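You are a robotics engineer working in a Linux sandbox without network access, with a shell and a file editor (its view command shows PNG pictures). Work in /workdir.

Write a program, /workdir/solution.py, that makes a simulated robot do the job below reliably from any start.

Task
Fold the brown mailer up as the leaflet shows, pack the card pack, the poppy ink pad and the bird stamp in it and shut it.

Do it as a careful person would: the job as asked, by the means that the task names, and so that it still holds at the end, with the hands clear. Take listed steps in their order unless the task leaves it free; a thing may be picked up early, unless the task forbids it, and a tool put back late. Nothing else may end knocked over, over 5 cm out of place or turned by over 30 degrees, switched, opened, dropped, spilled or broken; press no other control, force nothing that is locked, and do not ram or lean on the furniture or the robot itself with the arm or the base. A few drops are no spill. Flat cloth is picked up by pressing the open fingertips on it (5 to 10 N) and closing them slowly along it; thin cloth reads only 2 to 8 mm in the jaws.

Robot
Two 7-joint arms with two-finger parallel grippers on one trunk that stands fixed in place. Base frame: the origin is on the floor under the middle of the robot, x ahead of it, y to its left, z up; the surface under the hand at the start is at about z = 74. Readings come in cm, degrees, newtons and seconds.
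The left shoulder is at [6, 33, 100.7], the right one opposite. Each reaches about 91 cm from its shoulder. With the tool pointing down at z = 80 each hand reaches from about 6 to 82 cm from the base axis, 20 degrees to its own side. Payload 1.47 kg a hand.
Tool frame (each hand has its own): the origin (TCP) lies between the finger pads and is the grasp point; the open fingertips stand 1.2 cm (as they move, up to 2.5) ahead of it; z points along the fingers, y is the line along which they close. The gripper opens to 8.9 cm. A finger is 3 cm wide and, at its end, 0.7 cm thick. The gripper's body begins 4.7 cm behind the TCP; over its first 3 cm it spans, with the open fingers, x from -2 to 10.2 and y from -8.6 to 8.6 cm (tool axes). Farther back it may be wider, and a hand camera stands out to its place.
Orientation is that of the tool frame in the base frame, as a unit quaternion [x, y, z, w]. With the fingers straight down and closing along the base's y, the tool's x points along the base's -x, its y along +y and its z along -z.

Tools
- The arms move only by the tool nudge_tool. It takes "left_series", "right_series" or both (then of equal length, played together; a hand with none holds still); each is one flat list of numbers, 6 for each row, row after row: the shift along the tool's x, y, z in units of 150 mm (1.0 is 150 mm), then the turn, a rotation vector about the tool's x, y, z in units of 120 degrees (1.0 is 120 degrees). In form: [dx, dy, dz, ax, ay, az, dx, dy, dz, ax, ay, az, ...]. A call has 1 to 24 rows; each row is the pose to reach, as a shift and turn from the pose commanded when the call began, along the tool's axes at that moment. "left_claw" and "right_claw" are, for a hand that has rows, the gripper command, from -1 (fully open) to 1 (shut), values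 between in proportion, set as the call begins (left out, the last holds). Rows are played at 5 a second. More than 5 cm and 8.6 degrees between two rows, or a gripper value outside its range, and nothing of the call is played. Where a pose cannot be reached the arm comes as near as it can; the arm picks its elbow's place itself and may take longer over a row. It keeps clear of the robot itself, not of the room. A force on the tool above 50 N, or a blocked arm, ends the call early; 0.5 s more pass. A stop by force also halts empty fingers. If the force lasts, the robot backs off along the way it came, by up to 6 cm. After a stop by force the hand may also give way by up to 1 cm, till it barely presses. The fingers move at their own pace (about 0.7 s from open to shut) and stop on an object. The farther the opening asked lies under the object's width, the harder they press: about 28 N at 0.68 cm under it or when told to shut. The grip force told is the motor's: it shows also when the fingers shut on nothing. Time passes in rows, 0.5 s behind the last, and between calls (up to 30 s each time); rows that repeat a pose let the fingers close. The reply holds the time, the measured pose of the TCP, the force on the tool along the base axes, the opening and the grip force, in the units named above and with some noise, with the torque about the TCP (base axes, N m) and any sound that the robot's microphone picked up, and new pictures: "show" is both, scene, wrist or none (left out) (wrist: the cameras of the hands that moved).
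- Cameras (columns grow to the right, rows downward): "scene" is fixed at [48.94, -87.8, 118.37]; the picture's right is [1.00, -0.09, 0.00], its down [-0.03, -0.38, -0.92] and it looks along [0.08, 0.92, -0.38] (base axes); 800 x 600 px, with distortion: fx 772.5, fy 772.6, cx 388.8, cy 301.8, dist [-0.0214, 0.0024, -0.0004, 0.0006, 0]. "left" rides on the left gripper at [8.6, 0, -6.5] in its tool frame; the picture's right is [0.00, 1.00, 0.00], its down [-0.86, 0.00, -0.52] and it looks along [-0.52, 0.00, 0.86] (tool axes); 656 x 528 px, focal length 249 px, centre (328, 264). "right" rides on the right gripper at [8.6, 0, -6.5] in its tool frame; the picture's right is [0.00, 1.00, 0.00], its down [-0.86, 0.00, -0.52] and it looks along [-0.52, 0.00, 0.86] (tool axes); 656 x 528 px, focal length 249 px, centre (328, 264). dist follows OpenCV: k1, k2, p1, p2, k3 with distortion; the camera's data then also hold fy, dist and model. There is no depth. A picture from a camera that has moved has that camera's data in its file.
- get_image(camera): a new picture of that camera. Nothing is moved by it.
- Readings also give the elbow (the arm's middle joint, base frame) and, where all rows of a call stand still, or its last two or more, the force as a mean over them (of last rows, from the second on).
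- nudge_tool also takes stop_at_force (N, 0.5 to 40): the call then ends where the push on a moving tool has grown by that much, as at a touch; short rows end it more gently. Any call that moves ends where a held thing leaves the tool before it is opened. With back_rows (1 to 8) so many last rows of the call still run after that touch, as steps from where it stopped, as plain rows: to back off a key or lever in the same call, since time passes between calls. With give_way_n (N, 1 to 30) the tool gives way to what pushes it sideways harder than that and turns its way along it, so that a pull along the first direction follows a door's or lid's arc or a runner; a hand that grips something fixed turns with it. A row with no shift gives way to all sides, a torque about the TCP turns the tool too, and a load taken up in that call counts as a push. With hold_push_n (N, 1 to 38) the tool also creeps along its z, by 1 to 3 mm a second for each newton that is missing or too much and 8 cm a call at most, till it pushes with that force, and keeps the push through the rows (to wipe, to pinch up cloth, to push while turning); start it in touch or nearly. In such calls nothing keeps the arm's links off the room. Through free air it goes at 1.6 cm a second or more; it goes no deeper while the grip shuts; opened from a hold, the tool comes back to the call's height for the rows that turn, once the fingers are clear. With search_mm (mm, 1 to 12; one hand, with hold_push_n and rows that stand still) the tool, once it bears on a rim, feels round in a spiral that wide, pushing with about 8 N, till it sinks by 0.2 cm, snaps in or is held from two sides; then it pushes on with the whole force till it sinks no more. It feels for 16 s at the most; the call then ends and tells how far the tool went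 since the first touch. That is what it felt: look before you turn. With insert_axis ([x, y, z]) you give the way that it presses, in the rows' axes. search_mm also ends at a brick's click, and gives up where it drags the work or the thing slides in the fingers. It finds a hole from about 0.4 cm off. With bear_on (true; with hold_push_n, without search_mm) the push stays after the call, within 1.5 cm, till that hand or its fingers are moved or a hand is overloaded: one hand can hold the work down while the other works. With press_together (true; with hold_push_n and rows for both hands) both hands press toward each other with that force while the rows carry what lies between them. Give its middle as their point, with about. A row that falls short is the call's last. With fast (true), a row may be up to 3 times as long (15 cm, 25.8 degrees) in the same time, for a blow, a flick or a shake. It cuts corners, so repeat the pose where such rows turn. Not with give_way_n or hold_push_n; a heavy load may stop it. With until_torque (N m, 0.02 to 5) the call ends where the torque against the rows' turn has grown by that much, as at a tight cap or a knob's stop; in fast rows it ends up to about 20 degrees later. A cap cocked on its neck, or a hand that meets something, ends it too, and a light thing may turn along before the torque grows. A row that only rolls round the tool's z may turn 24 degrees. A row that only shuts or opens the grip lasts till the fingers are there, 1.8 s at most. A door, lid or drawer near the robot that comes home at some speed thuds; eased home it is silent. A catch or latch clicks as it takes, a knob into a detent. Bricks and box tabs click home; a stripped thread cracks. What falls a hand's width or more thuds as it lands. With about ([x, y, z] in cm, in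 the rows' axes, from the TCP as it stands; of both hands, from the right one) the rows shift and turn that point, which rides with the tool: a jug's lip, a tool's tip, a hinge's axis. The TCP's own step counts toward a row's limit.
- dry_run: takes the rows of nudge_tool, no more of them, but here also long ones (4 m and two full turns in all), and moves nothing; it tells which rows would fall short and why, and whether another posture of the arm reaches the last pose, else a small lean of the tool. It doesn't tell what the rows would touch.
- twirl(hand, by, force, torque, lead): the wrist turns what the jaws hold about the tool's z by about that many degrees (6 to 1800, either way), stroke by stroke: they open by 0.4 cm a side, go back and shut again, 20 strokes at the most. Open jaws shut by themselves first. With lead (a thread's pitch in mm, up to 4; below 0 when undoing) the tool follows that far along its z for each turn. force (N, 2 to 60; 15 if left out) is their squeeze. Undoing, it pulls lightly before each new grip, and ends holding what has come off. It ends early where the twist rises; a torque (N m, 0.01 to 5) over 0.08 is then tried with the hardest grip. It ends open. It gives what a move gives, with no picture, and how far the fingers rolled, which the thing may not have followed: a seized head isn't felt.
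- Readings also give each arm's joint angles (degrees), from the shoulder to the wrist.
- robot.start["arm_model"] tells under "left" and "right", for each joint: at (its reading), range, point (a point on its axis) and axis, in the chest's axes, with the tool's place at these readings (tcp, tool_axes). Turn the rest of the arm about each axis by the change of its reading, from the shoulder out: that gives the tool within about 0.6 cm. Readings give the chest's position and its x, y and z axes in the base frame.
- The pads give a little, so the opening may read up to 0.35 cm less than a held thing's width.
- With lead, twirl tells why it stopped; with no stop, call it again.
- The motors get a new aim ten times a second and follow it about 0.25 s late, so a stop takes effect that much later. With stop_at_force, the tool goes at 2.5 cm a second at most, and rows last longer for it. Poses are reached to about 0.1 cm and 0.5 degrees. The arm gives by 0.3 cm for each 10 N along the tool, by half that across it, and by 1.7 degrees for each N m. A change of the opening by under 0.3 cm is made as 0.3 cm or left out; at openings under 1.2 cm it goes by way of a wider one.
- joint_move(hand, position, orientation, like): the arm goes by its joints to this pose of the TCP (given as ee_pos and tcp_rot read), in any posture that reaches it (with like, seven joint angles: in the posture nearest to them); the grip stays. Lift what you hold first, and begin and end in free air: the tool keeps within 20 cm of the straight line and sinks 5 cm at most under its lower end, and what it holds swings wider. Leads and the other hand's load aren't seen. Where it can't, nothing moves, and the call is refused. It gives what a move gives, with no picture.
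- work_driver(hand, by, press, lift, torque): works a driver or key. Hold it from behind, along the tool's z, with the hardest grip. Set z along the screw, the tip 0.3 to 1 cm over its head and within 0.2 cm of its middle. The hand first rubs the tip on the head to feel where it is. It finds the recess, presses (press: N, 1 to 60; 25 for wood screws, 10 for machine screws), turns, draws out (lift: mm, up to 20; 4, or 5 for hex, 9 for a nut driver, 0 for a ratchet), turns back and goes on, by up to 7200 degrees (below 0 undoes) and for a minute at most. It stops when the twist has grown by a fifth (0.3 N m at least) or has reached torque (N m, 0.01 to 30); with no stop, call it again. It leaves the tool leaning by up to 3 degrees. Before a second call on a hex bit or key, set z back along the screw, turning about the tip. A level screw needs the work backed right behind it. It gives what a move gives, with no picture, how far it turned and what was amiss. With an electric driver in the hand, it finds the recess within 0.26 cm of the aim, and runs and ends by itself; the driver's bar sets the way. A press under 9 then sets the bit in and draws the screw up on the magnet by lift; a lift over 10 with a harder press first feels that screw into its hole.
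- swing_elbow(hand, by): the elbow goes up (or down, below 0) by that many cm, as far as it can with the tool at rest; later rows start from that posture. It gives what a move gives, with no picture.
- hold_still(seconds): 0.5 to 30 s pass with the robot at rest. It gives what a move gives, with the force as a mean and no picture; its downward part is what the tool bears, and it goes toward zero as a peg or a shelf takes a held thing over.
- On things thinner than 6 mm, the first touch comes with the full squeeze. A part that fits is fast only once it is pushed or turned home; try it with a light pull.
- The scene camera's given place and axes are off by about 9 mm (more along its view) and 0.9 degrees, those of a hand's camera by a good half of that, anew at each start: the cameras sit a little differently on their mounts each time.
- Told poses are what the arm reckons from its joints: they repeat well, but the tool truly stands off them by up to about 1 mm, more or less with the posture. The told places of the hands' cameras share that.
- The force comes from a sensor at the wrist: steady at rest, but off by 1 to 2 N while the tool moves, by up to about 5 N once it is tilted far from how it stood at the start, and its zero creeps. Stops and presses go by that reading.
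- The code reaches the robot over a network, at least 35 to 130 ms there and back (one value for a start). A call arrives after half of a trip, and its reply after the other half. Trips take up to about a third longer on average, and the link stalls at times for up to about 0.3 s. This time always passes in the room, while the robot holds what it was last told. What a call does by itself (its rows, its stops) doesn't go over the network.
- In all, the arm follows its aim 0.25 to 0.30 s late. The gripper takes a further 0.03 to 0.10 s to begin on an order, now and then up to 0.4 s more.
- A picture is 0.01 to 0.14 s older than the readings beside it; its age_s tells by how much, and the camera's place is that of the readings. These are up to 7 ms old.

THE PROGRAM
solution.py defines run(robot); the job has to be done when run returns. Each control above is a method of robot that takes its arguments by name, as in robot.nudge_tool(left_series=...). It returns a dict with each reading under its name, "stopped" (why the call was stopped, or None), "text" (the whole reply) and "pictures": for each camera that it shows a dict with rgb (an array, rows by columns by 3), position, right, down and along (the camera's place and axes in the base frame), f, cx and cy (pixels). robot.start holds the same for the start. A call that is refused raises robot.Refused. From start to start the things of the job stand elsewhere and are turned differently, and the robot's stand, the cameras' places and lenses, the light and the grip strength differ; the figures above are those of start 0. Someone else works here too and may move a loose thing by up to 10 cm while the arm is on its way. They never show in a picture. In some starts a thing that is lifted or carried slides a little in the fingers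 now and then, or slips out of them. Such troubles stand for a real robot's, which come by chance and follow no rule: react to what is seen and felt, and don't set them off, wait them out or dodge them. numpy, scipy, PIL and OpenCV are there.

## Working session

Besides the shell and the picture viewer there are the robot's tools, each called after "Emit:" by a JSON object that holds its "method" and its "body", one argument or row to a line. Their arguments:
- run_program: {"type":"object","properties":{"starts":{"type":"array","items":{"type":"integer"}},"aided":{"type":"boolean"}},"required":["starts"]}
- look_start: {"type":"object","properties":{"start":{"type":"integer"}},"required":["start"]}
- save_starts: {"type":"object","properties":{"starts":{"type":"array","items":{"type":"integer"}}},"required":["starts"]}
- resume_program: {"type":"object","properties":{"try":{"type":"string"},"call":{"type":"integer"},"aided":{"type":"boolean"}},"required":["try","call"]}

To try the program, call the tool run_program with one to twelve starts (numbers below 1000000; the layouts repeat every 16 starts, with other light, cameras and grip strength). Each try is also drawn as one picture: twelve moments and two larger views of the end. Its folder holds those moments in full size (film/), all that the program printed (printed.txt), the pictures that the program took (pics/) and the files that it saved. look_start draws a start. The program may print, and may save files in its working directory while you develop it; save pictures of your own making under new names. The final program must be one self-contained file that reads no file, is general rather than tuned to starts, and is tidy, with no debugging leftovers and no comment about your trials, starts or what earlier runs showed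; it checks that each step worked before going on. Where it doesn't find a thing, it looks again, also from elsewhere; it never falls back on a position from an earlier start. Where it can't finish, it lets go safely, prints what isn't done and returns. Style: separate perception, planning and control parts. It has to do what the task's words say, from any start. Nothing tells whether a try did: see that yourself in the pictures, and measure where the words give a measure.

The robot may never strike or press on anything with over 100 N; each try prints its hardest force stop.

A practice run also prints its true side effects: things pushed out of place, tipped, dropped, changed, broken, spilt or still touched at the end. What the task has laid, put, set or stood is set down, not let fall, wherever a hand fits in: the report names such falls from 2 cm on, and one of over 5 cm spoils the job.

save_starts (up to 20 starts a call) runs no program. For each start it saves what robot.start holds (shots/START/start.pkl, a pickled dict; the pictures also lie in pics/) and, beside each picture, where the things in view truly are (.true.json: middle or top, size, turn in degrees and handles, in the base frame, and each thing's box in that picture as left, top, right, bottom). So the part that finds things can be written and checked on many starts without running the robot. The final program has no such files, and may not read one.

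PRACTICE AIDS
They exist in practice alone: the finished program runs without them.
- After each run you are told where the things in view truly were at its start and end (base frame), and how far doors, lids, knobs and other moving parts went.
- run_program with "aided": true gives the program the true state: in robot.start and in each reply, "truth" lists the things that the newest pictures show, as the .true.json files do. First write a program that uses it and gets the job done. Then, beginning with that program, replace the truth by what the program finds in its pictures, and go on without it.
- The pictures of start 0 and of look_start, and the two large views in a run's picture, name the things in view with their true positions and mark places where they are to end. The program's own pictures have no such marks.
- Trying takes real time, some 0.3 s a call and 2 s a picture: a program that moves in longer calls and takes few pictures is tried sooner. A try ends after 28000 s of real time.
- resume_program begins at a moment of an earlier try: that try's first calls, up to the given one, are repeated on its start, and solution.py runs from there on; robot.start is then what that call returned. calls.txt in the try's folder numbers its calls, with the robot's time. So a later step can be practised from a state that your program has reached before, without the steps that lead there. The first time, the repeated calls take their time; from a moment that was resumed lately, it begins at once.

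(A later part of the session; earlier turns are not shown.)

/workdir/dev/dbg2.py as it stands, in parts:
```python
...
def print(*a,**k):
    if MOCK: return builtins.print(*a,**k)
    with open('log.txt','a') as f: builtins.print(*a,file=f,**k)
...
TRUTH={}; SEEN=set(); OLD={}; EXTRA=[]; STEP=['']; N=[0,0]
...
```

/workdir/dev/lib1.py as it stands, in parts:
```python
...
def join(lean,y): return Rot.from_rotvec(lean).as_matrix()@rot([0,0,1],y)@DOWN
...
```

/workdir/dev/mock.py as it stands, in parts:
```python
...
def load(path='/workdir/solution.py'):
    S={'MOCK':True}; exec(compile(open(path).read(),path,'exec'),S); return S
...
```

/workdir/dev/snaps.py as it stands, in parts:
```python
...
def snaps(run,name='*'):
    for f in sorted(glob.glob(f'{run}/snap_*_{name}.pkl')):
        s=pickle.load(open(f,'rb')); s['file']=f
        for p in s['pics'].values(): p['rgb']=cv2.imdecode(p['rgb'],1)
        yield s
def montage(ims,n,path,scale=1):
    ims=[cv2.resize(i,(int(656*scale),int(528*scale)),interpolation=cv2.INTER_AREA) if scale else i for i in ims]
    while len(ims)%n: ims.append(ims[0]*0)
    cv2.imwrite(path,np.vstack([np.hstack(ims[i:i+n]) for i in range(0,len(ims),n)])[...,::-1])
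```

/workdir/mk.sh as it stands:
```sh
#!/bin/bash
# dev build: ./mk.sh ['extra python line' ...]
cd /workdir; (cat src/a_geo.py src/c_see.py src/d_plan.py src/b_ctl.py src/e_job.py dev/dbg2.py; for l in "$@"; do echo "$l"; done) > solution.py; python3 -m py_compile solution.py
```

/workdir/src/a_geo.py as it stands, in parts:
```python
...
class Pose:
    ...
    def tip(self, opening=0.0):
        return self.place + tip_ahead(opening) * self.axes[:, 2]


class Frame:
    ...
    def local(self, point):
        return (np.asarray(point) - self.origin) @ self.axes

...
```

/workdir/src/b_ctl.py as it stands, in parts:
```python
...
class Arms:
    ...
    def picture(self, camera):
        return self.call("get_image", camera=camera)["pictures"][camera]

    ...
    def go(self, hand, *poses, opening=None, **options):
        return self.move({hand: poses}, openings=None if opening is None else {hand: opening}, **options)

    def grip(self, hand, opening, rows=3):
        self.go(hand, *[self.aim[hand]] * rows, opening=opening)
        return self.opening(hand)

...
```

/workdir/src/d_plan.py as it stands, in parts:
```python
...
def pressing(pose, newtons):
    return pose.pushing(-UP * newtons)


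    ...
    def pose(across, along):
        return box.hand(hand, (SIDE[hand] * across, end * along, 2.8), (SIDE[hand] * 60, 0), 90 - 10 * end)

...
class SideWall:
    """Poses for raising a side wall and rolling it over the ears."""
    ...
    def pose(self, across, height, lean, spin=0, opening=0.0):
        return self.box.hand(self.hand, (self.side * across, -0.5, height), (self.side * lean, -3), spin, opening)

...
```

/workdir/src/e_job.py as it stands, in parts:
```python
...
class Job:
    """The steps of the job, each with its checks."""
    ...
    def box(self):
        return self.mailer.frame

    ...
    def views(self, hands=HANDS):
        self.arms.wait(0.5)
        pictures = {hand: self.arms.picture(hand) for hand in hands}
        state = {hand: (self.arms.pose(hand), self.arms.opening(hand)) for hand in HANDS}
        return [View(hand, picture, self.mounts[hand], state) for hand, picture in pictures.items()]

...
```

```bash
cd /workdir && for s in 7 13; do echo == $s; grep -E '^(5|6|7|8):|TROUBLE' runs/042_start$s/log.txt | cut -c1-250; done
```

```text
== 7
5:astride #153 t236 |l[-9.5 -0.1 0.3] F[-1 -2 6] w2.01 |r[4.3 -6.1 3.6] F[0 1 1] w0.27 | lbe=82
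5:lid #157 t244 |l[-9.5 -0.1 0.3] F[-1 -2 7] w2.04 |r[9.4 8.1 14.5] F[-0 1 0] | F=83 B=86
5:look21 e(0.3,-0.2,1) a0.96 F+3 #164 t251 |l[-9.5 -0.1 1.7] F[0 -0 0] w0.33 | lfe=90 lbe=90
6:tipped #165 t255 |l[-9.6 -0.2 3.7] F[-0 0 -1] w0.33 | c=(44.9,27.6,-91,8)
6:look22 e(0.2,-0.0,-0) a0.80 ro-5 #171 t261 |l[-9.5 -0.0 1.6] F[-1 -0 -0] w0.33 |r[10.7 -0.2 9.7] F[1 1 0] | rfe=89 ro=89 ri=4 rt=4 rbe=89 c=(44.8,27.4,-91,0)
6:screwed #173 t264 |l[-9.4 -0.1 1.6] F[-1 1 2] w0.33 |r[10.7 -0.2 9.7] F[1 1 0] | 
6:creased #174 t266 |l[-9.4 -0.2 1.6] F[-3 0 3] w0.33 |r[7.2 0.0 7.5] F[3 0 7] | rfe=94 ro=91 ri=26 rt=76 rbe=95 c=(44.7,27.5,-92,0)
6:rolled #177 t273 |l[-9.5 -0.2 1.6] F[-1 -1 4] w0.33 |r[7.2 -0.4 4.0] F[-0 0 2] w6.03 | rfe=92 ri=47 rbe=90 c=(44.8,27.4,-91,0)
6:closed #182 t278 |l[-9.5 -0.1 1.6] F[-2 -2 4] w0.33 |r[9.5 -0.5 1.6] F[0 1 3] w0.93 | rfe=90 ri=116 rt=64 <row 2 (right hand): held thing left tool; commanded >
7:look23 e(0.0,-0.1,-1) a0.81 lbe-3 rt+14 ri-14 #188 t286 |r[9.5 -0.4 1.6] F[0 0 5] w0.93 | lfe=84 lbe=78
7:tipped #189 t288 |l[-28.1 -0.4 3.1] F[0 0 -2] |r[9.7 -0.4 1.6] F[-0 1 4] w0.93 | c=(44.6,27.4,-91,10)
7:look24 e(0.1,0.0,0) a0.80 lo-9 #195 t294 |l[-10.6 -0.4 9.6] F[-1 0 -1] |r[9.6 -0.4 1.6] F[1 -1 5] w0.93 | lfe=89 lo=89 lt=4 li=3 lbe=90 c=(44.6,27.5,-91,0)
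7:creased #196 t298 |l[-7.3 -0.2 7.1] F[-1 1 8] |r[9.6 -0.4 1.6] F[3 -1 6] w0.93 | lfe=93 lo=91 lt=82 li=30 lbe=93 c=(44.5,27.4,-90,0)
7:rolled #199 t304 |l[-7.2 -0.5 3.8] F[1 1 1] w6.03 |r[9.6 -0.4 1.6] F[1 -1 5] w0.93 | lfe=90 ri=114 rt=66 li=40 lbe=90 c=(44.6,27.5,-91,0)
7:closed #203 t308 |l[-9.6 -0.6 1.7] F[-1 -2 6] w0.93 |r[9.5 -0.4 1.5] F[1 -0 5] w0.93 | lt=70 li=110
7:pressed #207 t314 |l[-9.4 -0.6 7.7] F[-0 -6 20] |r[9.6 -0.4 1.5] F[-1 1 3] w0.93 | lt=82 li=98 <heard: click, click>
8:look25 e(0.1,-0.2,-0) a0.83  #211 t318 |l[-23.0 -1.1 14.0] F[-0 -0 -2] |r[9.6 -0.4 1.5] F[1 -1 4] w0.93 | 
8:look26 e(0.1,0.3,0) a0.90  #216 t323 |r[9.6 -0.4 1.5] F[-0 0 3] w0.93 | c=(49.9,15.0,-90,0)
8:pressed #220 t329 |r[9.6 0.7 6.7] F[0 0 0] w0.93 | lid=-1 c=(48.7,15.1,-90,28)
8:look27 LOST #224 t334 |l[9.5 -43.6 14.0] F[0 0 -2] |r[9.5 2.3 14.0] F[-1 0 -0] w0.93 | c=(58.4,-5.6,-180,76)
TROUBLE stopped in row 1 (right hand): the force on the tool passed its limit at 55 N (the readings are from after the stop); the commanded pose is now the measured one [80 -71 -91 119 -28 70 -84] [31 21 -9 114 0 40 -2] line [1370, 1285]
== 13
5:astride #113 t190 |l[-9.5 -0.1 0.3] F[-1 -3 8] w1.96 |r[4.3 -6.2 3.5] F[-0 0 0] w0.3 | lbe=82
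5:lid #117 t199 |l[-9.5 -0.0 0.3] F[-0 -2 8] w1.96 |r[9.4 8.0 14.6] F[-1 -1 -1] | B=86 F=83
5:look16 e(0.1,0.1,-0) a0.91  #124 t206 |l[-9.5 -0.1 1.5] F[-0 0 0] w0.33 | lbe=90 lfe=90
6:tipped #125 t208 |l[-9.7 -0.1 3.7] F[-0 0 -1] w0.33 | c=(44.8,28.0,-93,8)
6:look17 e(0.0,-0.0,-1) a0.77 ro-8 #131 t214 |l[-9.5 0.0 1.5] F[-1 -0 0] w0.33 |r[10.6 -0.4 9.6] F[1 -0 -0] | ro=89 rbe=89 rfe=89 rt=4 ri=4 c=(44.7,27.8,-93,0)
6:screwed #133 t217 |l[-9.5 0.0 1.4] F[-1 1 3] w0.33 |r[10.6 -0.4 9.6] F[1 0 -0] | 
6:creased #134 t220 |l[-9.5 -0.1 1.4] F[-2 1 3] w0.33 |r[7.3 -0.2 7.2] F[2 -0 6] | rt=91 ri=11 c=(44.6,27.9,-94,0)
6:rolled #137 t225 |l[-9.4 -0.1 1.4] F[-1 -0 5] w0.33 |r[7.4 -0.5 3.9] F[0 0 2] w6.03 | ri=29 c=(44.7,27.9,-93,0)
6:closed #141 t229 |l[-9.5 -0.1 1.4] F[-1 1 3] w0.33 |r[9.5 -0.6 1.7] F[-0 1 4] w0.96 | F=85 rt=74 ri=107
7:look18 e(-0.1,-0.2,-0) a0.75  #147 t236 |r[9.5 -0.7 1.7] F[2 -2 9] w0.93 | lbe=78 lfe=83 c=(44.9,27.8,-93,0)
7:tipped #148 t239 |r[9.6 -0.6 1.7] F[-0 1 5] w0.93 | ri=105 c=(44.8,27.7,-93,10)
7:look19 e(0.3,0.0,1) a0.72 lo-12 #154 t246 |l[-10.6 -0.4 9.5] F[-1 1 0] |r[9.5 -0.7 1.7] F[1 -2 6] w0.93 | lo=89 lbe=89 lt=4 lfe=89 li=3 rt=76 c=(44.8,27.8,-93,0)
7:creased #155 t249 |l[-7.3 -0.2 7.1] F[-1 -0 8] |r[9.5 -0.8 1.6] F[2 -1 6] w0.96 | lt=94 li=14 c=(44.7,27.7,-92,0)
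7:rolled #158 t255 |l[-7.2 -0.5 3.8] F[-0 -0 2] w6.03 |r[9.5 -0.7 1.6] F[1 0 5] w0.93 | li=27 ri=103 c=(44.8,27.8,-93,0)
7:closed #163 t260 |l[-9.6 -0.5 1.7] F[0 0 4] w0.93 |r[9.5 -0.7 1.6] F[1 -2 5] w0.93 | lt=75 li=105 rt=78 <row 2 (left hand): held thing left tool; commanded p>
7:pressed #167 t265 |l[-9.3 -0.6 7.6] F[-0 -5 20] |r[9.5 -0.6 1.6] F[-0 0 5] w0.93 | lt=88 li=92 <heard: click, click>
8:look20 e(0.0,0.0,-0) a0.75  #171 t270 |r[9.5 -0.6 1.6] F[0 -1 5] w0.93 | 
8:look21 e(0.0,0.0,0) a0.97  #176 t275 |r[9.5 -0.6 1.6] F[1 -2 5] w0.93 | c=(49.8,14.8,-91,0)
8:pressed #180 t281 |r[9.2 -0.5 7.6] F[3 -3 14] | rt=81 ri=98 <heard: click, click>
8:look22 e(0.1,-0.0,0) a0.99  #184 t285 | 
TROUBLE the fingers missed the front wall [52 -68 -93 147 -44 74 -102] [1 4 12 133 62 50 -120] line [1308, 1124]
```

```bash
cd /workdir && for s in 0 15; do echo == $s; grep -E '^(5|6|7|8):|TROUBLE' runs/042_start$s/log.txt | cut -c1-220; done
```

```text
== 0
5:astride #122 t214 |l[-9.7 -0.1 0.3] F[-2 -2 7] w1.97 |r[4.5 -6.3 3.6] F[-0 1 0] w0.27 | lbe=80
5:lid #126 t223 |l[-9.7 -0.1 0.3] F[-1 0 6] w1.97 |r[9.4 7.9 14.6] F[-0 0 0] | F=83 B=86
5:look17 e(0.0,-0.1,-1) a0.80  #133 t231 |l[-9.6 -0.1 1.6] F[-0 0 -0] w0.32 | lfe=90 lbe=90
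6:tipped #134 t235 |l[-9.6 -0.2 3.7] F[-0 1 -1] w0.32 | c=(45.2,27.5,-91,7)
6:look18 e(-0.0,-0.5,-0) a0.89 F+4 ro-9 #140 t241 |l[-9.5 -0.1 1.6] F[-1 -0 2] w0.32 |r[10.6 -0.3 9.7] F[1 0 -0] | rfe=89 ro=89 rt=4 rbe=89 ri=4 c=(45.0,27.2,-91,0)
6:screwed #142 t244 |l[-9.5 -0.1 1.6] F[-1 1 2] w0.32 |r[10.6 -0.4 9.7] F[1 0 0] | 
6:creased #143 t247 |l[-9.5 -0.3 1.5] F[-2 1 2] w0.32 |r[7.2 -0.3 7.5] F[2 1 7] | rt=84 ri=14 c=(45.0,27.3,-92,0)
6:rolled #146 t253 |l[-9.6 -0.2 1.5] F[-1 -0 3] w0.32 |r[7.2 -0.4 4.0] F[0 -0 2] w6.05 | rt=87 ri=34 c=(45.0,27.2,-91,0)
6:closed #150 t258 |l[-9.5 -0.3 1.5] F[-1 1 1] w0.32 |r[9.5 -0.5 1.8] F[0 0 5] w0.92 | rt=70 ri=110
7:look19 e(-0.1,-0.3,-1) a0.88  #156 t265 |r[9.4 -0.5 1.8] F[1 -0 7] w0.92 | lfe=84 lbe=78
7:tipped #157 t268 |r[9.6 -0.6 1.8] F[1 -3 6] w0.92 | c=(45.1,27.2,-91,10)
7:look20 e(0.1,-0.4,0) a0.90 lo-10 #163 t275 |l[-10.7 -0.5 9.6] F[-0 1 -0] |r[9.4 -0.6 1.8] F[2 -3 7] w0.92 | lfe=89 lo=89 lt=4 li=3 lbe=89 rt=72 ri=108 c=(45.1,27.2,-91,0)
7:creased #164 t279 |l[-7.4 -0.5 7.1] F[-2 1 8] |r[9.5 -0.6 1.8] F[3 -2 6] w0.92 | lfe=91 lt=90 li=16 lbe=91
7:rolled #167 t284 |l[-7.3 -0.6 3.8] F[0 0 2] w6.05 |r[9.4 -0.6 1.7] F[0 0 6] w0.92 | lt=92 li=29
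7:closed #171 t290 |l[-9.6 -0.5 1.7] F[-0 -2 5] w0.92 |r[9.5 -0.5 1.7] F[2 -1 6] w0.92 | F=85 lt=74 li=106
7:pressed #175 t296 |l[-9.4 -0.6 7.6] F[-0 -4 18] |r[9.4 -0.6 1.7] F[1 -1 5] w0.92 | lt=86 li=94 rt=74 ri=106 <heard: click, click>
8:look21 e(0.0,-0.4,-0) a0.93  #179 t301 |r[9.5 -0.6 1.7] F[2 -2 6] w0.92 | 
8:look22 e(0.0,-0.0,-1) a0.96  #184 t306 |r[9.5 -0.6 1.7] F[-1 -2 5] w0.92 | c=(49.6,14.9,-90,0)
8:pressed #188 t312 |r[9.2 -0.5 7.7] F[2 -3 12] | rt=81 ri=98 <heard: click, click>
8:look23 e(-0.0,-0.1,-1) a1.00  #192 t317 | 
== 15
5:astride #113 t191 |l[-9.5 -0.0 0.3] F[-1 -2 7] w2.03 |r[4.4 -6.1 3.5] F[1 0 -0] w0.27 | lbe=80
5:lid #117 t200 |l[-9.5 -0.0 0.3] F[-1 -2 7] w1.99 |r[9.5 8.2 14.5] F[-0 1 -0] | F=83 B=86
5:look16 e(-0.1,0.1,-0) a0.99  #124 t207 |l[-9.5 0.0 1.6] F[0 -0 0] w0.31 | lfe=90 lbe=90
6:tipped #125 t209 |l[-9.6 -0.1 3.8] F[0 0 -1] w0.31 | c=(44.8,27.8,-89,8)
6:look17 e(-0.1,0.0,0) a0.98 ro-8 #131 t216 |l[-9.4 -0.1 1.6] F[-1 -0 -0] w0.31 |r[10.8 -0.2 9.5] F[1 -0 -1] | rfe=89 ro=88 ri=4 rt=4 rbe=89 c=(44.7,27.6,-90,0)
6:screwed #133 t218 |l[-9.4 -0.1 1.5] F[0 -2 2] w0.31 |r[10.9 -0.3 9.5] F[1 -0 -1] | 
6:creased #134 t221 |l[-9.2 0.0 1.5] F[-2 0 2] w0.31 |r[7.4 -0.3 7.4] F[2 -0 8] | lfe=92 ro=90 lbe=92 ri=24 rt=81 c=(44.7,27.9,-90,0)
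6:rolled #137 t227 |l[-9.4 -0.0 1.5] F[-0 -0 2] w0.31 |r[7.4 -0.4 3.8] F[-1 1 2] w6.04 | lfe=90 lbe=90 ri=39 rt=84 c=(44.7,27.6,-90,0)
6:closed #141 t231 |l[-9.4 -0.1 1.5] F[1 0 -1] w0.31 |r[9.5 -0.5 1.6] F[-1 -0 4] w0.94 | ri=111 rt=69
7:look18 e(-0.2,-0.2,-1) a0.93 rt+8 ri-8 #147 t238 |r[9.5 -0.5 1.6] F[1 -2 5] w0.94 | lfe=83 lbe=78
7:tipped #148 t240 |r[9.6 -0.5 1.6] F[1 -2 5] w0.94 | c=(44.8,27.3,-90,9)
7:look19 e(-0.1,0.0,-0) a0.71  #154 t246 |l[-10.6 -0.6 9.6] F[-1 -0 0] |r[9.5 -0.6 1.5] F[1 -0 5] w0.94 | lfe=89 lo=89 lt=4 li=3 lbe=90 ri=109 rt=71 c=(44.9,27.5,-90,0)
7:creased #155 t250 |l[-7.4 -0.4 7.2] F[-1 -0 8] |r[9.5 -0.5 1.5] F[3 -1 6] w0.94 | lt=90 li=19 c=(44.9,27.3,-90,0)
7:rolled #158 t256 |l[-7.3 -0.5 3.9] F[0 -0 2] w6.04 |r[9.6 -0.6 1.5] F[1 -1 5] w0.94 | li=32 c=(44.9,27.5,-90,0)
7:closed #162 t260 |l[-9.4 -0.4 1.8] F[2 -2 6] w0.94 |r[9.5 -0.6 1.5] F[-0 -0 5] w0.94 | F=85 lt=73 li=107
7:pressed #166 t266 |l[-9.4 -0.4 7.7] F[0 -5 20] |r[9.5 -0.5 1.5] F[-0 0 3] w0.94 | lt=84 li=95 <heard: click, click>
8:look20 e(-0.0,-0.1,-0) a0.79  #170 t270 |r[9.5 -0.5 1.5] F[0 -1 4] w0.94 | 
8:look21 e(0.0,0.1,0) a0.93  #175 t275 |r[9.5 -0.6 1.4] F[0 -2 4] w0.94 | ri=107 rt=73 c=(49.9,14.9,-90,0)
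8:pressed #179 t280 |r[9.4 -0.4 7.7] F[3 -4 15] | ri=99 rt=81 <heard: click, click>
8:look22 e(-0.0,0.1,-0) a1.00  #183 t285 | 
```

```bash
cd /workdir && cat > rs.py <<'E'
import sys,pickle,subprocess
run,step=sys.argv[1],int(sys.argv[2]); s=pickle.load(open(f'runs/{run}/state_{step}.pkl','rb'))
subprocess.run(['./mk.sh',f'STATE={s!r}',f'FIRST={step}',*sys.argv[3:]]); print('resume',run,'call',s['call'])
E
cat > dev/x1.py <<'E'
def x1(self):
    arms,wall=self.arms,SideWall(self.box,'right')
    self.mark('start')
    arms.grip('right',1.3); self.mark('loose')
    for z in (1.3,1.0,0.7,0.4,0.1,-0.2,-0.5,-0.8):
        arms.go('right',wall.pose(9.5,z,0,0,1.3),wall.pose(9.5,z,0,0,1.3),step=0.3); self.mark(f'z{z}')
    arms.go('right',wall.pose(9.5,1.5,0,0,1.3)); self.mark('up')
    arms.grip('right',3); self.mark('open')
    self.arms.picture('scene'); self.views()
Job.fold_left_side=x1
E
python3 rs.py 042_start7 7 "$(cat dev/x1.py)" STOP=8; sed -n 180,184p runs/042_start7/calls.txt | cut -c1-150; cat lg.sh
```

```text
resume 042_start7 call 182
180 276.0 s nudge_tool
181 277.2 s nudge_tool
182 278.5 s nudge_tool
183 279.3 s nudge_tool
184 280.7 s nudge_tool
#!/bin/bash
cd /workdir; date; d=$(ls -d runs/* | tail -1); echo $d; find $d -name 'log.txt' -exec cat {} \; | cut -c1-${1:-260}; grep -A12 Traceback $d/printed.txt
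true
```

Emit:
{"method": "resume_program", "body": {
  "try": "042_start7",
  "call": 182,
  "aided": true
}}

```text
start 7: the program ran to its end; ended at 293 s after 15 calls; force stops 0; side effects: order box left front ear is still touched; order box left back ear is still touched; order box right inner is still touched; picture: runs/043_start7/film.png
truly, at the start (base frame, cm): brown mailer middle [56.9, 24.1, 74.1], turned -62.0 degrees; card pack middle [55.0, -13.2, 75.2], turned 25.0 degrees; brown mailer inside top [57.3, 24.3, 74.3], turned -62.0 degrees; poppy ink pad middle [58.3, -21.5, 75.2], turned 18.0 degrees; bird stamp middle [61.5, -29.4, 75.3], turned 28.0 degrees; order tray middle [58.2, -21.1, 74.6], turned 22.0 degrees; brown mailer front wall middle [48.3, 19.6, 74.1], turned to 0.0 degrees (shut 90.0, open 0.0); brown mailer left front ear middle [42.7, 30.5, 74.1], turned to -0.0 degrees (shut 90.0, open 0.0); brown mailer right front ear middle [54.0, 8.8, 74.1], turned to -0.0 degrees (shut 90.0, open 0.0); brown mailer left outer wall middle [50.7, 36.1, 74.1], turned to 0.0 degrees (shut 90.0, open 0.0); brown mailer right outer wall middle [63.2, 12.2, 74.1], turned to 0.0 degrees (shut 90.0, open 0.0); brown mailer left wall top middle [48.8, 39.6, 74.1], turned to 0.0 degrees (shut 90.0, open 0.0); brown mailer right inner wall middle [66.8, 5.2, 74.1], turned to 0.0 degrees (shut 90.0, open 0.0); brown mailer right wall top middle [65.0, 8.6, 74.1], turned to 0.0 degrees (shut 90.0, open 0.0); brown mailer back wall middle [65.6, 28.7, 74.1], turned to -0.0 degrees (shut 90.0, open 0.0); brown mailer left inner wall middle [47.0, 43.1, 74.1], turned to 0.0 degrees (shut 90.0, open 0.0)
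truly, at the end (base frame, cm): brown mailer middle [44.9, 27.3, 74.2], turned -91.0 degrees; card pack middle [55.0, -13.2, 75.2], turned 25.0 degrees; brown mailer inside top [45.3, 27.3, 74.3], turned -91.0 degrees; poppy ink pad middle [58.3, -21.5, 75.2], turned 18.0 degrees; bird stamp middle [61.5, -29.4, 75.3], turned 28.0 degrees; brown mailer right outer wall middle [44.7, 17.4, 77.8], turned to 89.4 degrees (shut 90.0, open 0.0); brown mailer right inner wall middle [44.7, 18.7, 78.2], turned to 103.0 degrees (shut 90.0, open 0.0); brown mailer right front ear middle [40.8, 17.8, 78.0], turned to 89.4 degrees (shut 90.0, open 0.0); brown mailer left front ear middle [41.2, 36.9, 78.0], turned to 89.3 degrees (shut 90.0, open 0.0); brown mailer right wall top middle [44.7, 17.7, 81.6], turned to 66.0 degrees (shut 90.0, open 0.0); brown mailer left back ear middle [48.7, 36.7, 77.9], turned to 89.3 degrees (shut 90.0, open 0.0); brown mailer left outer wall middle [45.1, 40.8, 74.2], turned to 0.4 degrees (shut 90.0, open 0.0); brown mailer left wall top middle [45.2, 44.8, 74.2], turned to 0.6 degrees (shut 90.0, open 0.0); brown mailer front wall middle [38.3, 27.4, 77.7], turned to 82.9 degrees (shut 90.0, open 0.0); brown mailer back wall middle [51.3, 27.2, 77.8], turned to 85.4 degrees (shut 90.0, open 0.0); brown mailer left lid wing middle [52.2, 38.6, 87.4], turned to -0.2 degrees (shut 90.0, open 0.0)
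truly, parts that move: brown mailer front wall turns from 90 (shut) to 0 (open) degrees: 0 at the start, -5.2 to 139.2 on the way, 82.9 at the end; brown mailer left front ear turns from 90 (shut) to 0 (open) degrees: -0 at the start, -6.5 to 146.2 on the way, 89.3 at the end; brown mailer right front ear turns from 90 (shut) to 0 (open) degrees: -0 at the start, -6.5 to 150.5 on the way, 89.4 at the end; brown mailer left outer wall turns from 90 (shut) to 0 (open) degrees: 0 at the start, 0 to 0.9 on the way, 0.4 at the end; brown mailer right outer wall turns from 90 (shut) to 0 (open) degrees: 0 at the start, 0 to 90.7 on the way, 89.4 at the end; brown mailer left wall top turns from 90 (shut) to 0 (open) degrees: 0 at the start, 0 to 0.7 on the way, 0.6 at the end; brown mailer right inner wall turns from 90 (shut) to 0 (open) degrees: 0 at the start, 0 to 116.2 on the way, 103 at the end; brown mailer right wall top turns from 90 (shut) to 0 (open) degrees: 0 at the start, 0 to 77.1 on the way, 66 at the end
```

```bash
cd /workdir && ./lg.sh
```

```text
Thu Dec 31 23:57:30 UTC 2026
runs/043_start7
7:start #182 t278 |l[-9.5 -0.1 1.6] F[-2 -2 4] w0.33 |r[9.5 -0.5 1.6] F[0 1 3] w0.93 | ri=116 ro=90 rfe=90 rt=64 lfe=91 lbe=91 rbe=90 F=83 B=85 c=(44.8,27.4,-91,0) pack=(55.0,-13.2,75.2,25,0) pad=(58.3,-21.5,75.2,18,0) stamp=(61.5,-29.4,75.3,28,0)
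7:loose #183 t281 |l[-9.5 -0.1 1.6] F[-0 -1 3] w0.27 |r[9.5 -0.5 1.5] F[-1 1 -0] w1.32 | ri=112
7:z1.3 #184 t282 |l[-9.5 -0.2 1.6] F[-0 -1 3] w0.27 |r[9.5 -0.5 1.3] F[-1 1 1] w1.32 | rt=66
7:z1.0 #185 t283 |l[-9.5 -0.2 1.6] F[-0 -1 3] w0.27 |r[9.5 -0.6 1.0] F[-1 0 1] w1.32 | 
7:z0.7 #186 t284 |l[-9.6 -0.2 1.6] F[-0 -1 3] w0.27 |r[9.4 -0.6 0.9] F[-1 0 3] w1.32 | 
7:z0.4 #187 t285 |l[-9.6 -0.2 1.6] F[-0 -1 3] w0.27 |r[9.4 -0.6 0.8] F[1 -1 7] w1.32 | ri=110
7:z0.1 #188 t286 |l[-9.6 -0.2 1.6] F[-0 -0 3] w0.27 |r[9.3 -0.6 0.8] F[2 -1 10] w1.35 | 
7:z-0.2 #189 t288 |l[-9.6 -0.2 1.6] F[-0 -0 2] w0.33 |r[9.4 -0.6 0.8] F[4 -3 15] w1.32 | ri=108 rt=69
7:z-0.5 #190 t289 |l[-9.6 -0.2 1.6] F[-0 -0 2] w0.33 |r[9.3 -0.6 0.8] F[8 -5 20] w1.32 | 
7:z-0.8 #191 t290 |l[-9.6 -0.2 1.6] F[-1 0 2] w0.33 |r[9.3 -0.5 0.8] F[8 -6 24] w1.32 | 
7:up #192 t290 |l[-9.5 -0.1 1.6] F[1 -1 3] w0.33 |r[9.5 -0.6 1.5] F[-1 0 0] w1.2 | ri=110 rt=67
7:open #193 t292 |l[-9.5 -0.2 1.6] F[0 -0 4] w0.33 |r[9.5 -0.7 1.5] F[-1 0 1] w3.03 | ri=103 lfe=89 lbe=89
7:DONE #197 t293 |l[-9.6 -0.2 1.6] F[1 -1 2] w0.33 |r[9.5 -0.7 1.5] F[-1 0 1] w3.03 | 
```

```bash
cd /workdir && cat > dev/x1.py <<'E'
def x1(self):
    arms,wall=self.arms,SideWall(self.box,'right')
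    arms.grip('right',1.35); self.mark('loose')
    arms.go('right',pressing(wall.pose(9.5,0.8,0,0,1.3),20),step=0.4); self.mark('palm')
    arms.grip('right',1.0); self.mark('1.0')
    arms.grip('right',0); self.mark('0')
    arms.grip('right',1.3); self.mark('1.3')
    arms.grip('right',0); self.mark('0')
    arms.go('right',wall.pose(9.5,1.5,0,0,1.3),opening=1.3); self.mark('up')
    arms.grip('right',3); self.mark('open')
Job.fold_left_side=x1
E
python3 rs.py 042_start7 7 "$(cat dev/x1.py)" STOP=8
```

```text
resume 042_start7 call 182
```

Emit:
{"method": "resume_program", "body": {
  "try": "042_start7",
  "call": 182,
  "aided": true
}}

```text
start 7: the program ran to its end; ended at 292 s after 8 calls; force stops 0; side effects: order box left front ear is still touched; order box left back ear is still touched; order box right inner is still touched; picture: runs/044_start7/film.png
truly, at the start (base frame, cm): brown mailer middle [56.9, 24.1, 74.1], turned -62.0 degrees; card pack middle [55.0, -13.2, 75.2], turned 25.0 degrees; brown mailer inside top [57.3, 24.3, 74.3], turned -62.0 degrees; poppy ink pad middle [58.3, -21.5, 75.2], turned 18.0 degrees; bird stamp middle [61.5, -29.4, 75.3], turned 28.0 degrees; order tray middle [58.2, -21.1, 74.6], turned 22.0 degrees; brown mailer front wall middle [48.3, 19.6, 74.1], turned to 0.0 degrees (shut 90.0, open 0.0); brown mailer left front ear middle [42.7, 30.5, 74.1], turned to -0.0 degrees (shut 90.0, open 0.0); brown mailer right front ear middle [54.0, 8.8, 74.1], turned to -0.0 degrees (shut 90.0, open 0.0); brown mailer left outer wall middle [50.7, 36.1, 74.1], turned to 0.0 degrees (shut 90.0, open 0.0); brown mailer right outer wall middle [63.2, 12.2, 74.1], turned to 0.0 degrees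 (shut 90.0, open 0.0); brown mailer left wall top middle [48.8, 39.6, 74.1], turned to 0.0 degrees (shut 90.0, open 0.0); brown mailer right inner wall middle [66.8, 5.2, 74.1], turned to 0.0 degrees (shut 90.0, open 0.0); brown mailer right wall top middle [65.0, 8.6, 74.1], turned to 0.0 degrees (shut 90.0, open 0.0); brown mailer back wall middle [65.6, 28.7, 74.1], turned to -0.0 degrees (shut 90.0, open 0.0); brown mailer left inner wall middle [47.0, 43.1, 74.1], turned to 0.0 degrees (shut 90.0, open 0.0)
truly, at the end (base frame, cm): brown mailer middle [44.9, 27.3, 74.2], turned -91.0 degrees; card pack middle [55.0, -13.2, 75.2], turned 25.0 degrees; brown mailer inside top [45.3, 27.3, 74.3], turned -91.0 degrees; poppy ink pad middle [58.3, -21.5, 75.2], turned 18.0 degrees; bird stamp middle [61.5, -29.4, 75.3], turned 28.0 degrees; brown mailer right outer wall middle [44.7, 17.4, 77.8], turned to 89.3 degrees (shut 90.0, open 0.0); brown mailer right inner wall middle [44.8, 18.7, 78.2], turned to 103.0 degrees (shut 90.0, open 0.0); brown mailer right front ear middle [40.9, 17.8, 78.0], turned to 89.4 degrees (shut 90.0, open 0.0); brown mailer left front ear middle [41.2, 36.9, 78.0], turned to 89.6 degrees (shut 90.0, open 0.0); brown mailer right wall top middle [44.7, 17.7, 81.6], turned to 66.0 degrees (shut 90.0, open 0.0); brown mailer left back ear middle [48.7, 36.8, 77.9], turned to 89.6 degrees (shut 90.0, open 0.0); brown mailer right back ear middle [48.4, 17.7, 77.9], turned to 89.5 degrees (shut 90.0, open 0.0); brown mailer left outer wall middle [45.1, 40.8, 74.2], turned to 0.4 degrees (shut 90.0, open 0.0); brown mailer left wall top middle [45.1, 44.8, 74.2], turned to 0.6 degrees (shut 90.0, open 0.0); brown mailer front wall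 middle [38.3, 27.4, 77.7], turned to 83.0 degrees (shut 90.0, open 0.0); brown mailer back wall middle [51.3, 27.2, 77.8], turned to 85.4 degrees (shut 90.0, open 0.0)
truly, parts that move: brown mailer front wall turns from 90 (shut) to 0 (open) degrees: 0 at the start, 0 to 83 on the way, 83 at the end; brown mailer left front ear turns from 90 (shut) to 0 (open) degrees: -0 at the start, -0 to 90.8 on the way, 89.6 at the end; brown mailer right front ear turns from 90 (shut) to 0 (open) degrees: -0 at the start, -0 to 90.5 on the way, 89.4 at the end; brown mailer left outer wall turns from 90 (shut) to 0 (open) degrees: 0 at the start, 0 to 0.4 on the way, 0.4 at the end; brown mailer right outer wall turns from 90 (shut) to 0 (open) degrees: 0 at the start, 0 to 90.3 on the way, 89.3 at the end; brown mailer left wall top turns from 90 (shut) to 0 (open) degrees: 0 at the start, 0 to 0.6 on the way, 0.6 at the end; brown mailer right inner wall turns from 90 (shut) to 0 (open) degrees: 0 at the start, 0 to 116.2 on the way, 103 at the end; brown mailer right wall top turns from 90 (shut) to 0 (open) degrees: 0 at the start, 0 to 68.8 on the way, 66 at the end
```

```bash
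cd /workdir && ./lg.sh
```

```text
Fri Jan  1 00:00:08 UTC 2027
runs/044_start7
7:loose #183 t281 |l[-9.5 -0.1 1.6] F[-0 -1 3] w0.27 |r[9.5 -0.5 1.5] F[-1 1 -0] w1.32 | ri=112 ro=90 rfe=90 rt=65 lfe=90 lbe=90 rbe=90 F=83 B=85 c=(44.8,27.3,-91,0) pack=(55.0,-13.2,75.2,25,0) pad=(58.3,-21.5,75.2,18,0) stamp=(61.5,-29.4,75.3,28,0)
7:palm #184 t282 |l[-9.6 -0.2 1.6] F[0 -0 3] w0.33 |r[9.3 -0.6 0.8] F[4 -3 14] w1.41 | ri=109 rt=67
7:1.0 #185 t284 |l[-9.6 -0.2 1.6] F[-1 0 2] w0.27 |r[9.5 -0.6 0.8] F[6 -4 16] w0.99 | ri=111
7:0 #186 t285 |l[-9.5 -0.2 1.6] F[-1 -1 3] w0.33 |r[9.6 -0.5 0.8] F[4 -2 15] w0.96 | rt=69
7:1.3 #187 t287 |l[-9.5 -0.2 1.6] F[-1 -1 3] w0.33 |r[9.6 -0.6 0.9] F[-2 1 2] w1.35 | 
7:0 #188 t289 |l[-9.5 -0.2 1.6] F[-0 1 3] w0.27 |r[9.6 -0.6 0.9] F[1 0 2] w0.93 | 
7:up #189 t290 |l[-9.5 -0.2 1.5] F[0 -1 3] w0.33 |r[9.5 -0.6 1.5] F[-1 0 -0] w1.32 | rt=67
7:open #190 t292 |l[-9.6 -0.2 1.5] F[0 -1 3] w0.33 |r[9.5 -0.6 1.5] F[-1 1 0] w3.03 | ri=103
7:DONE #190 t292 |l[-9.6 -0.2 1.5] F[0 -1 3] w0.33 |r[9.5 -0.6 1.5] F[-1 1 0] w3.03 | 
```

```bash
cd /workdir && cat > dev/x1.py <<'E'
def x1(self):
    arms,wall=self.arms,SideWall(self.box,'right')
    def m(t): EXTRA.append(' '.join(f"{k}={TRUTH[n]['now']:.1f}" for k,n in(('ro','right outer wall'),('rt','right wall top'),('ri','right inner wall')))+f" z{self.box.local(arms.pose('right').tip(1))[2]:.2f} g{arms.reply['right_grasp_force']}"); self.mark(t)
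    m('start')
    arms.grip('right',1.35); m('loose')
    arms.go('right',wall.pose(9.5,1.0,0,0,1.3))
    arms.grip('right',1.0,5); m('1.0')
    for f in (10,20,30,40):
        arms.go('right',pressing(wall.pose(9.5,0.8,0,0,1.3),f),step=0.4); m(f'palm{f}')
    arms.go('right',wall.pose(9.5,1.0,0,0,1.3)); m('up')
    arms.grip('right',3); m('open')
Job.fold_left_side=x1
E
python3 rs.py 042_start7 7 "$(cat dev/x1.py)" STOP=8
```

```text
resume 042_start7 call 182
```

Emit:
{"method": "resume_program", "body": {
  "try": "042_start7",
  "call": 182,
  "aided": true
}}

```text
start 7: the program ran to its end; ended at 291 s after 9 calls; force stops 0; side effects: order box left front ear is still touched; order box left back ear is still touched; order box right inner is still touched; picture: runs/045_start7/film.png
truly, at the start (base frame, cm): brown mailer middle [56.9, 24.1, 74.1], turned -62.0 degrees; card pack middle [55.0, -13.2, 75.2], turned 25.0 degrees; brown mailer inside top [57.3, 24.3, 74.3], turned -62.0 degrees; poppy ink pad middle [58.3, -21.5, 75.2], turned 18.0 degrees; bird stamp middle [61.5, -29.4, 75.3], turned 28.0 degrees; order tray middle [58.2, -21.1, 74.6], turned 22.0 degrees; brown mailer front wall middle [48.3, 19.6, 74.1], turned to 0.0 degrees (shut 90.0, open 0.0); brown mailer left front ear middle [42.7, 30.5, 74.1], turned to -0.0 degrees (shut 90.0, open 0.0); brown mailer right front ear middle [54.0, 8.8, 74.1], turned to -0.0 degrees (shut 90.0, open 0.0); brown mailer left outer wall middle [50.7, 36.1, 74.1], turned to 0.0 degrees (shut 90.0, open 0.0); brown mailer right outer wall middle [63.2, 12.2, 74.1], turned to 0.0 degrees (shut 90.0, open 0.0); brown mailer left wall top middle [48.8, 39.6, 74.1],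 turned to 0.0 degrees (shut 90.0, open 0.0); brown mailer right inner wall middle [66.8, 5.2, 74.1], turned to 0.0 degrees (shut 90.0, open 0.0); brown mailer right wall top middle [65.0, 8.6, 74.1], turned to 0.0 degrees (shut 90.0, open 0.0); brown mailer back wall middle [65.6, 28.7, 74.1], turned to -0.0 degrees (shut 90.0, open 0.0); brown mailer left inner wall middle [47.0, 43.1, 74.1], turned to 0.0 degrees (shut 90.0, open 0.0)
truly, at the end (base frame, cm): brown mailer middle [44.8, 27.4, 74.1], turned -91.0 degrees; card pack middle [55.0, -13.2, 75.2], turned 25.0 degrees; brown mailer inside top [45.2, 27.3, 74.3], turned -91.0 degrees; poppy ink pad middle [58.3, -21.5, 75.2], turned 18.0 degrees; bird stamp middle [61.5, -29.4, 75.3], turned 28.0 degrees; brown mailer right outer wall middle [44.7, 17.5, 77.8], turned to 89.5 degrees (shut 90.0, open 0.0); brown mailer right inner wall middle [44.7, 18.7, 78.2], turned to 105.9 degrees (shut 90.0, open 0.0); brown mailer right front ear middle [40.8, 17.9, 78.0], turned to 89.5 degrees (shut 90.0, open 0.0); brown mailer left front ear middle [41.2, 36.9, 78.0], turned to 90.2 degrees (shut 90.0, open 0.0); brown mailer left back ear middle [48.7, 36.8, 77.9], turned to 90.2 degrees (shut 90.0, open 0.0); brown mailer right wall top middle [44.7, 17.8, 81.6], turned to 64.9 degrees (shut 90.0, open 0.0); brown mailer right back ear middle [48.3, 17.8, 77.9], turned to 89.5 degrees (shut 90.0, open 0.0); brown mailer left outer wall middle [45.1, 40.9, 74.2], turned to 0.4 degrees (shut 90.0, open 0.0); brown mailer left wall top middle [45.2, 44.8, 74.2], turned to 0.6 degrees (shut 90.0, open 0.0); brown mailer front wall middle [38.2, 27.5, 77.7], turned to 82.8 degrees (shut 90.0, open 0.0); brown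 mailer back wall middle [51.3, 27.2, 77.8], turned to 85.3 degrees (shut 90.0, open 0.0)
truly, parts that move: brown mailer front wall turns from 90 (shut) to 0 (open) degrees: 0 at the start, 0 to 82.8 on the way, 82.8 at the end; brown mailer left front ear turns from 90 (shut) to 0 (open) degrees: -0 at the start, -0 to 90.9 on the way, 90.2 at the end; brown mailer right front ear turns from 90 (shut) to 0 (open) degrees: -0 at the start, -0 to 89.8 on the way, 89.5 at the end; brown mailer left outer wall turns from 90 (shut) to 0 (open) degrees: 0 at the start, 0 to 0.4 on the way, 0.4 at the end; brown mailer right outer wall turns from 90 (shut) to 0 (open) degrees: 0 at the start, 0 to 90.2 on the way, 89.5 at the end; brown mailer left wall top turns from 90 (shut) to 0 (open) degrees: 0 at the start, 0 to 0.6 on the way, 0.6 at the end; brown mailer right inner wall turns from 90 (shut) to 0 (open) degrees: 0 at the start, 0 to 116.2 on the way, 105.9 at the end; brown mailer right wall top turns from 90 (shut) to 0 (open) degrees: 0 at the start, 0 to 68.8 on the way, 64.9 at the end
```

```bash
cd /workdir && ./lg.sh | sed 's/|l[^|]*|/|/'
```

```text
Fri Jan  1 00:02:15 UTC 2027
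runs/045_start7
7:start #182 t278 |r[9.5 -0.5 1.6] F[0 1 3] w0.93 | ri=116 ro=90 rfe=90 rt=64 lfe=91 lbe=91 rbe=90 F=83 B=85 c=(44.8,27.4,-91,0) pack=(55.0,-13.2,75.2,25,0) pad=(58.3,-21.5,75.2,18,0) stamp=(61.5,-29.4,75.3,28,0) ro=90.2 rt=6
7:loose #183 t281 |r[9.5 -0.5 1.5] F[-1 1 -0] w1.32 | ri=112 ro=89.9 rt=65.3 ri=112.0 z1.50 g0.7
7:1.0 #185 t283 |r[9.6 -0.6 1.0] F[1 1 0] w0.93 | ri=114 rt=66 ro=90.1 rt=66.4 ri=113.6 z1.01 g9.0
7:palm10 #186 t284 |r[9.5 -0.5 1.0] F[5 -1 9] w0.93 |  ro=90.1 rt=66.4 ri=113.5 z1.00 g9.2
7:palm20 #187 t285 |r[9.6 -0.5 0.9] F[8 -3 16] w0.93 |  ro=90.1 rt=66.5 ri=113.4 z0.91 g9.2
7:palm30 #188 t286 |r[9.5 -0.5 0.9] F[10 -4 21] w0.93 |  ro=90.1 rt=66.8 ri=113.1 z0.87 g9.2
7:palm40 #189 t287 |r[9.6 -0.5 0.8] F[13 -5 27] w0.93 | ri=111 rt=69 ro=90.1 rt=68.8 ri=111.2 z0.84 g9.5
7:up #190 t289 |r[9.5 -0.5 1.0] F[2 1 0] w0.93 |  ro=90.0 rt=68.7 ri=111.3 z0.97 g9.7
7:open #191 t291 |r[9.6 -0.5 1.0] F[-1 0 0] w3.0 | ri=106 rt=65 ro=89.5 rt=64.9 ri=105.9 z0.99 g0.4
7:DONE #191 t291 |r[9.6 -0.5 1.0] F[-1 0 0] w3.0 | 
```

```bash
cd /workdir && cat dev/snaps.py; ls runs/042_start1/ | head -60 | tr '\n' ' '; ls runs/042_start1/film; grep -E '^(1|4):' runs/042_start1/log.txt | cut -c1-200; grep -E '^(9|1[0-4]):' runs/042_start13/log.txt | cut -c1-220
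```

```text
import glob,pickle,cv2,numpy as np
def snaps(run,name='*'):
    for f in sorted(glob.glob(f'{run}/snap_*_{name}.pkl')):
        s=pickle.load(open(f,'rb')); s['file']=f
        for p in s['pics'].values(): p['rgb']=cv2.imdecode(p['rgb'],1)
        yield s
def montage(ims,n,path,scale=1):
    ims=[cv2.resize(i,(int(656*scale),int(528*scale)),interpolation=cv2.INTER_AREA) if scale else i for i in ims]
    while len(ims)%n: ims.append(ims[0]*0)
    cv2.imwrite(path,np.vstack([np.hstack(ims[i:i+n]) for i in range(0,len(ims),n)])[...,::-1])
calls.txt film film.png log.txt pics printed.txt snap_01_survey.pkl snap_02_survey.pkl snap_03_survey.pkl snap_04_survey.pkl snap_05_look.pkl snap_06_look.pkl snap_07_look.pkl snap_08_look.pkl snap_09_look.pkl snap_10_look.pkl snap_11_look.pkl snap_12_look.pkl snap_13_look.pkl snap_14_look.pkl snap_15_look.pkl snap_16_look.pkl snap_17_look.pkl snap_18_look.pkl snap_19_look.pkl snap_20_look.pkl snap_21_look.pkl snap_22_look.pkl snap_23_find.pkl snap_24_find.pkl snap_25_find.pkl snap_26_find.pkl snap_27_find.pkl snap_28_find.pkl snap_29_find.pkl snap_30_find.pkl snap_31_find.pkl snap_32_find.pkl snap_33_look.pkl snap_34_abort.pkl solution.py state_1.pkl state_10.pkl state_11.pkl state_12.pkl state_2.pkl state_3.pkl state_4.pkl state_5.pkl state_6.pkl state_7.pkl state_8.pkl state_9.pkl 00_0s.png
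01_24s.png
02_40s.png
03_68s.png
04_99s.png
05_126s.png
06_160s.png
07_189s.png
08_238s.png
09_296s.png
10_352s.png
11_405s.png
1:look5 e(0.0,-0.0,0) a0.99  #22 t27 |l[-12.2 -0.2 9.6] F[0 -0 0] |r[12.1 0.2 9.7] F[-0 0 0] | c=(57.9,19.8,-87,0) pack=(71.3,-19.5,75.2,-63,0) pad=(63.0,-23.2,75.2,-70,0) stamp=(55.3,-26.7,75.3,-60,0
1:look6 e(0.1,0.0,-0) a1.00  #30 t36 |l[-12.0 -0.1 9.7] F[0 -0 0] |r[12.2 -0.5 9.7] F[-0 -0 0] | c=(52.1,25.6,-89,0)
4:look11 e(0.1,0.0,-0) a0.93  #72 t129 |l[-4.5 -6.2 3.7] F[2 0 4] w0.29 | F=90 B=73 c=(49.9,27.3,-91,0)
4:ear #75 t137 |l[-4.4 -6.2 3.7] F[0 0 5] w0.32 |r[6.1 2.8 2.8] F[0 -0 0] | B=75 rbe=137
4:ear #79 t147 |l[-4.5 -6.2 3.7] F[-1 0 5] w0.29 |r[6.1 -2.9 2.8] F[0 1 -0] | rfe=148 B=72 rbe=78
4:look12 e(-0.0,0.0,0) a0.85  #84 t151 |l[-4.5 -6.2 3.7] F[-1 0 5] w0.29 | rfe=84
4:look13 e(-0.0,0.0,-0) a0.99  #89 t158 | F=82
4:look14 e(-0.1,0.1,0) a0.94  #96 t166 |r[4.4 -6.1 3.7] F[-2 1 4] w0.29 | F=90 B=70
4:ear #99 t175 |l[-6.2 2.8 2.8] F[-0 0 0] |r[4.4 -6.2 3.7] F[-0 -0 5] w0.29 | B=72 lbe=135
4:ear #103 t184 |l[-6.2 -2.9 2.8] F[0 1 -0] |r[4.4 -6.1 3.7] F[1 -0 5] w0.32 | lfe=146 lbe=77
4:look15 e(0.0,0.0,0) a0.92  #108 t188 |r[4.4 -6.1 3.7] F[-1 0 5] w0.29 | lfe=83
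9:find23 LOST #187 t290 | 
9:find24 e(-0.0,-0.1,-1) #190 t294 | 
9:gripped #193 t298 | pack=(78.5,-11.2,75.2,-93,0)
9:carried #195 t309 |l[-13.0 -2.3 13.9] F[-0 0 0] |r[3.3 14.3 10.9] F[0 0 -0] w5.55 | c=(42.0,26.7,-132,0) pack=(50.7,14.7,84.5,-180,9)
9:set #197 t312 |l[-9.1 12.4 13.9] F[-0 1 -0] |r[12.5 20.9 1.6] F[0 -0 1] w5.55 | lw=-1 rw=-5 c=(34.3,33.1,-108,26) pack=(50.7,14.8,75.2,180,9) <row 5 (right hand): force on tool changed by as much as >
9:find25 LOST #201 t316 |l[-9.0 12.4 13.9] F[-0 1 0] |r[12.4 21.5 10.8] F[0 0 0] w6.44 | c=(34.2,33.7,-110,24) pack=(50.7,14.9,74.8,-180,0)
10:find26 e(0.0,-0.1,-0) #205 t323 |l[-8.9 12.4 13.9] F[-0 0 0] | 
10:find27 e(-0.0,0.1,-1) #208 t327 |l[-9.1 12.2 13.9] F[-0 0 0] | c=(34.3,33.8,-111,23)
10:gripped #211 t332 |l[-9.1 12.2 13.9] F[-0 0 0] |r[28.3 48.6 0.8] F[0 -0 2] w4.59 | 
10:carried #212 t337 |l[-9.2 12.1 13.9] F[-0 0 0] |r[11.5 22.4 10.7] F[0 0 -0] w4.59 | c=(34.3,33.9,-112,23) pad=(50.8,14.9,85.0,-1,0)
10:set #214 t340 |l[-8.5 12.0 13.9] F[-0 0 0] |r[12.9 20.8 2.1] F[0 -0 1] w4.59 | c=(34.9,33.6,-108,36) pad=(50.8,14.9,76.4,-1,0) <row 7 (right hand): force on tool changed by as much as >
10:find28 e(-0.5,-0.0,-2) #218 t343 |l[-8.4 12.6 13.9] F[-0 -0 0] |r[13.1 21.1 10.6] F[0 -0 0] w5.59 | c=(34.4,33.6,-107,25)
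11:find29 e(0.2,0.0,1) #222 t350 |l[-8.3 12.7 13.9] F[-0 0 0] | 
11:find30 e(0.1,-0.1,0) #225 t355 |l[-8.3 12.7 13.9] F[-0 0 0] | 
11:gripped #228 t360 |l[-8.3 12.7 13.9] F[-0 0 -0] | 
11:carried #229 t365 |l[-8.3 12.7 13.9] F[-1 0 0] |r[13.1 21.2 10.5] F[0 0 0] w4.22 | stamp=(50.9,15.0,85.0,-1,0)
11:set #231 t368 |l[-8.4 12.7 13.9] F[-1 0 0] |r[13.0 21.2 3.6] F[0 -0 1] w4.22 | stamp=(50.9,14.9,78.1,-1,0) <row 7 (right hand): force on tool changed by as much as >
11:find31 e(-0.5,0.0,-0) #235 t371 |l[-8.3 12.7 13.9] F[-0 0 0] |r[13.3 21.2 10.6] F[0 0 0] w5.22 | 
12:look32 LOST #240 t377 |l[-8.3 12.7 13.9] F[-0 0 -0] | 
12:ABORT #245 t382 |l[-7.6 9.5 3.8] F[0 1 0] | c=(25.0,28.5,-61,0) <heard: thud>
```

```bash
cd /workdir && python3 - <<'E'
import sys; sys.path.insert(0,'dev')
from snaps import *
S=list(snaps('runs/042_start1','look'))
ims=[]
for s in S:
    if s['file'].endswith(('16_look.pkl','17_look.pkl')): ims+=[s['pics']['left']['rgb'],s['pics']['right']['rgb']]
montage(ims,2,'v/m.png',0.9)
print({k:(v.get('centre'),v.get('size')) for k,v in S[-1]['truth'].items() if 'now' not in v})
E
```

```text
{'brown mailer': ([80.7, -37.2, 74.1], [19.6, 12.3, 0.3]), 'card pack': ([63.2, -5.7, 74.8], [8.5, 5.5, 1.6]), 'inside': (None, [15.2, 9.6]), 'poppy ink pad': ([63.2, -5.8, 76.4], [7.0, 4.6, 1.6]), 'bird stamp': ([63.1, -5.8, 78.1], [5.0, 4.2, 1.8]), 'order tray': ([63.5, -23.0, 74.6], [15.0, 29.0, 1.3])}
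```

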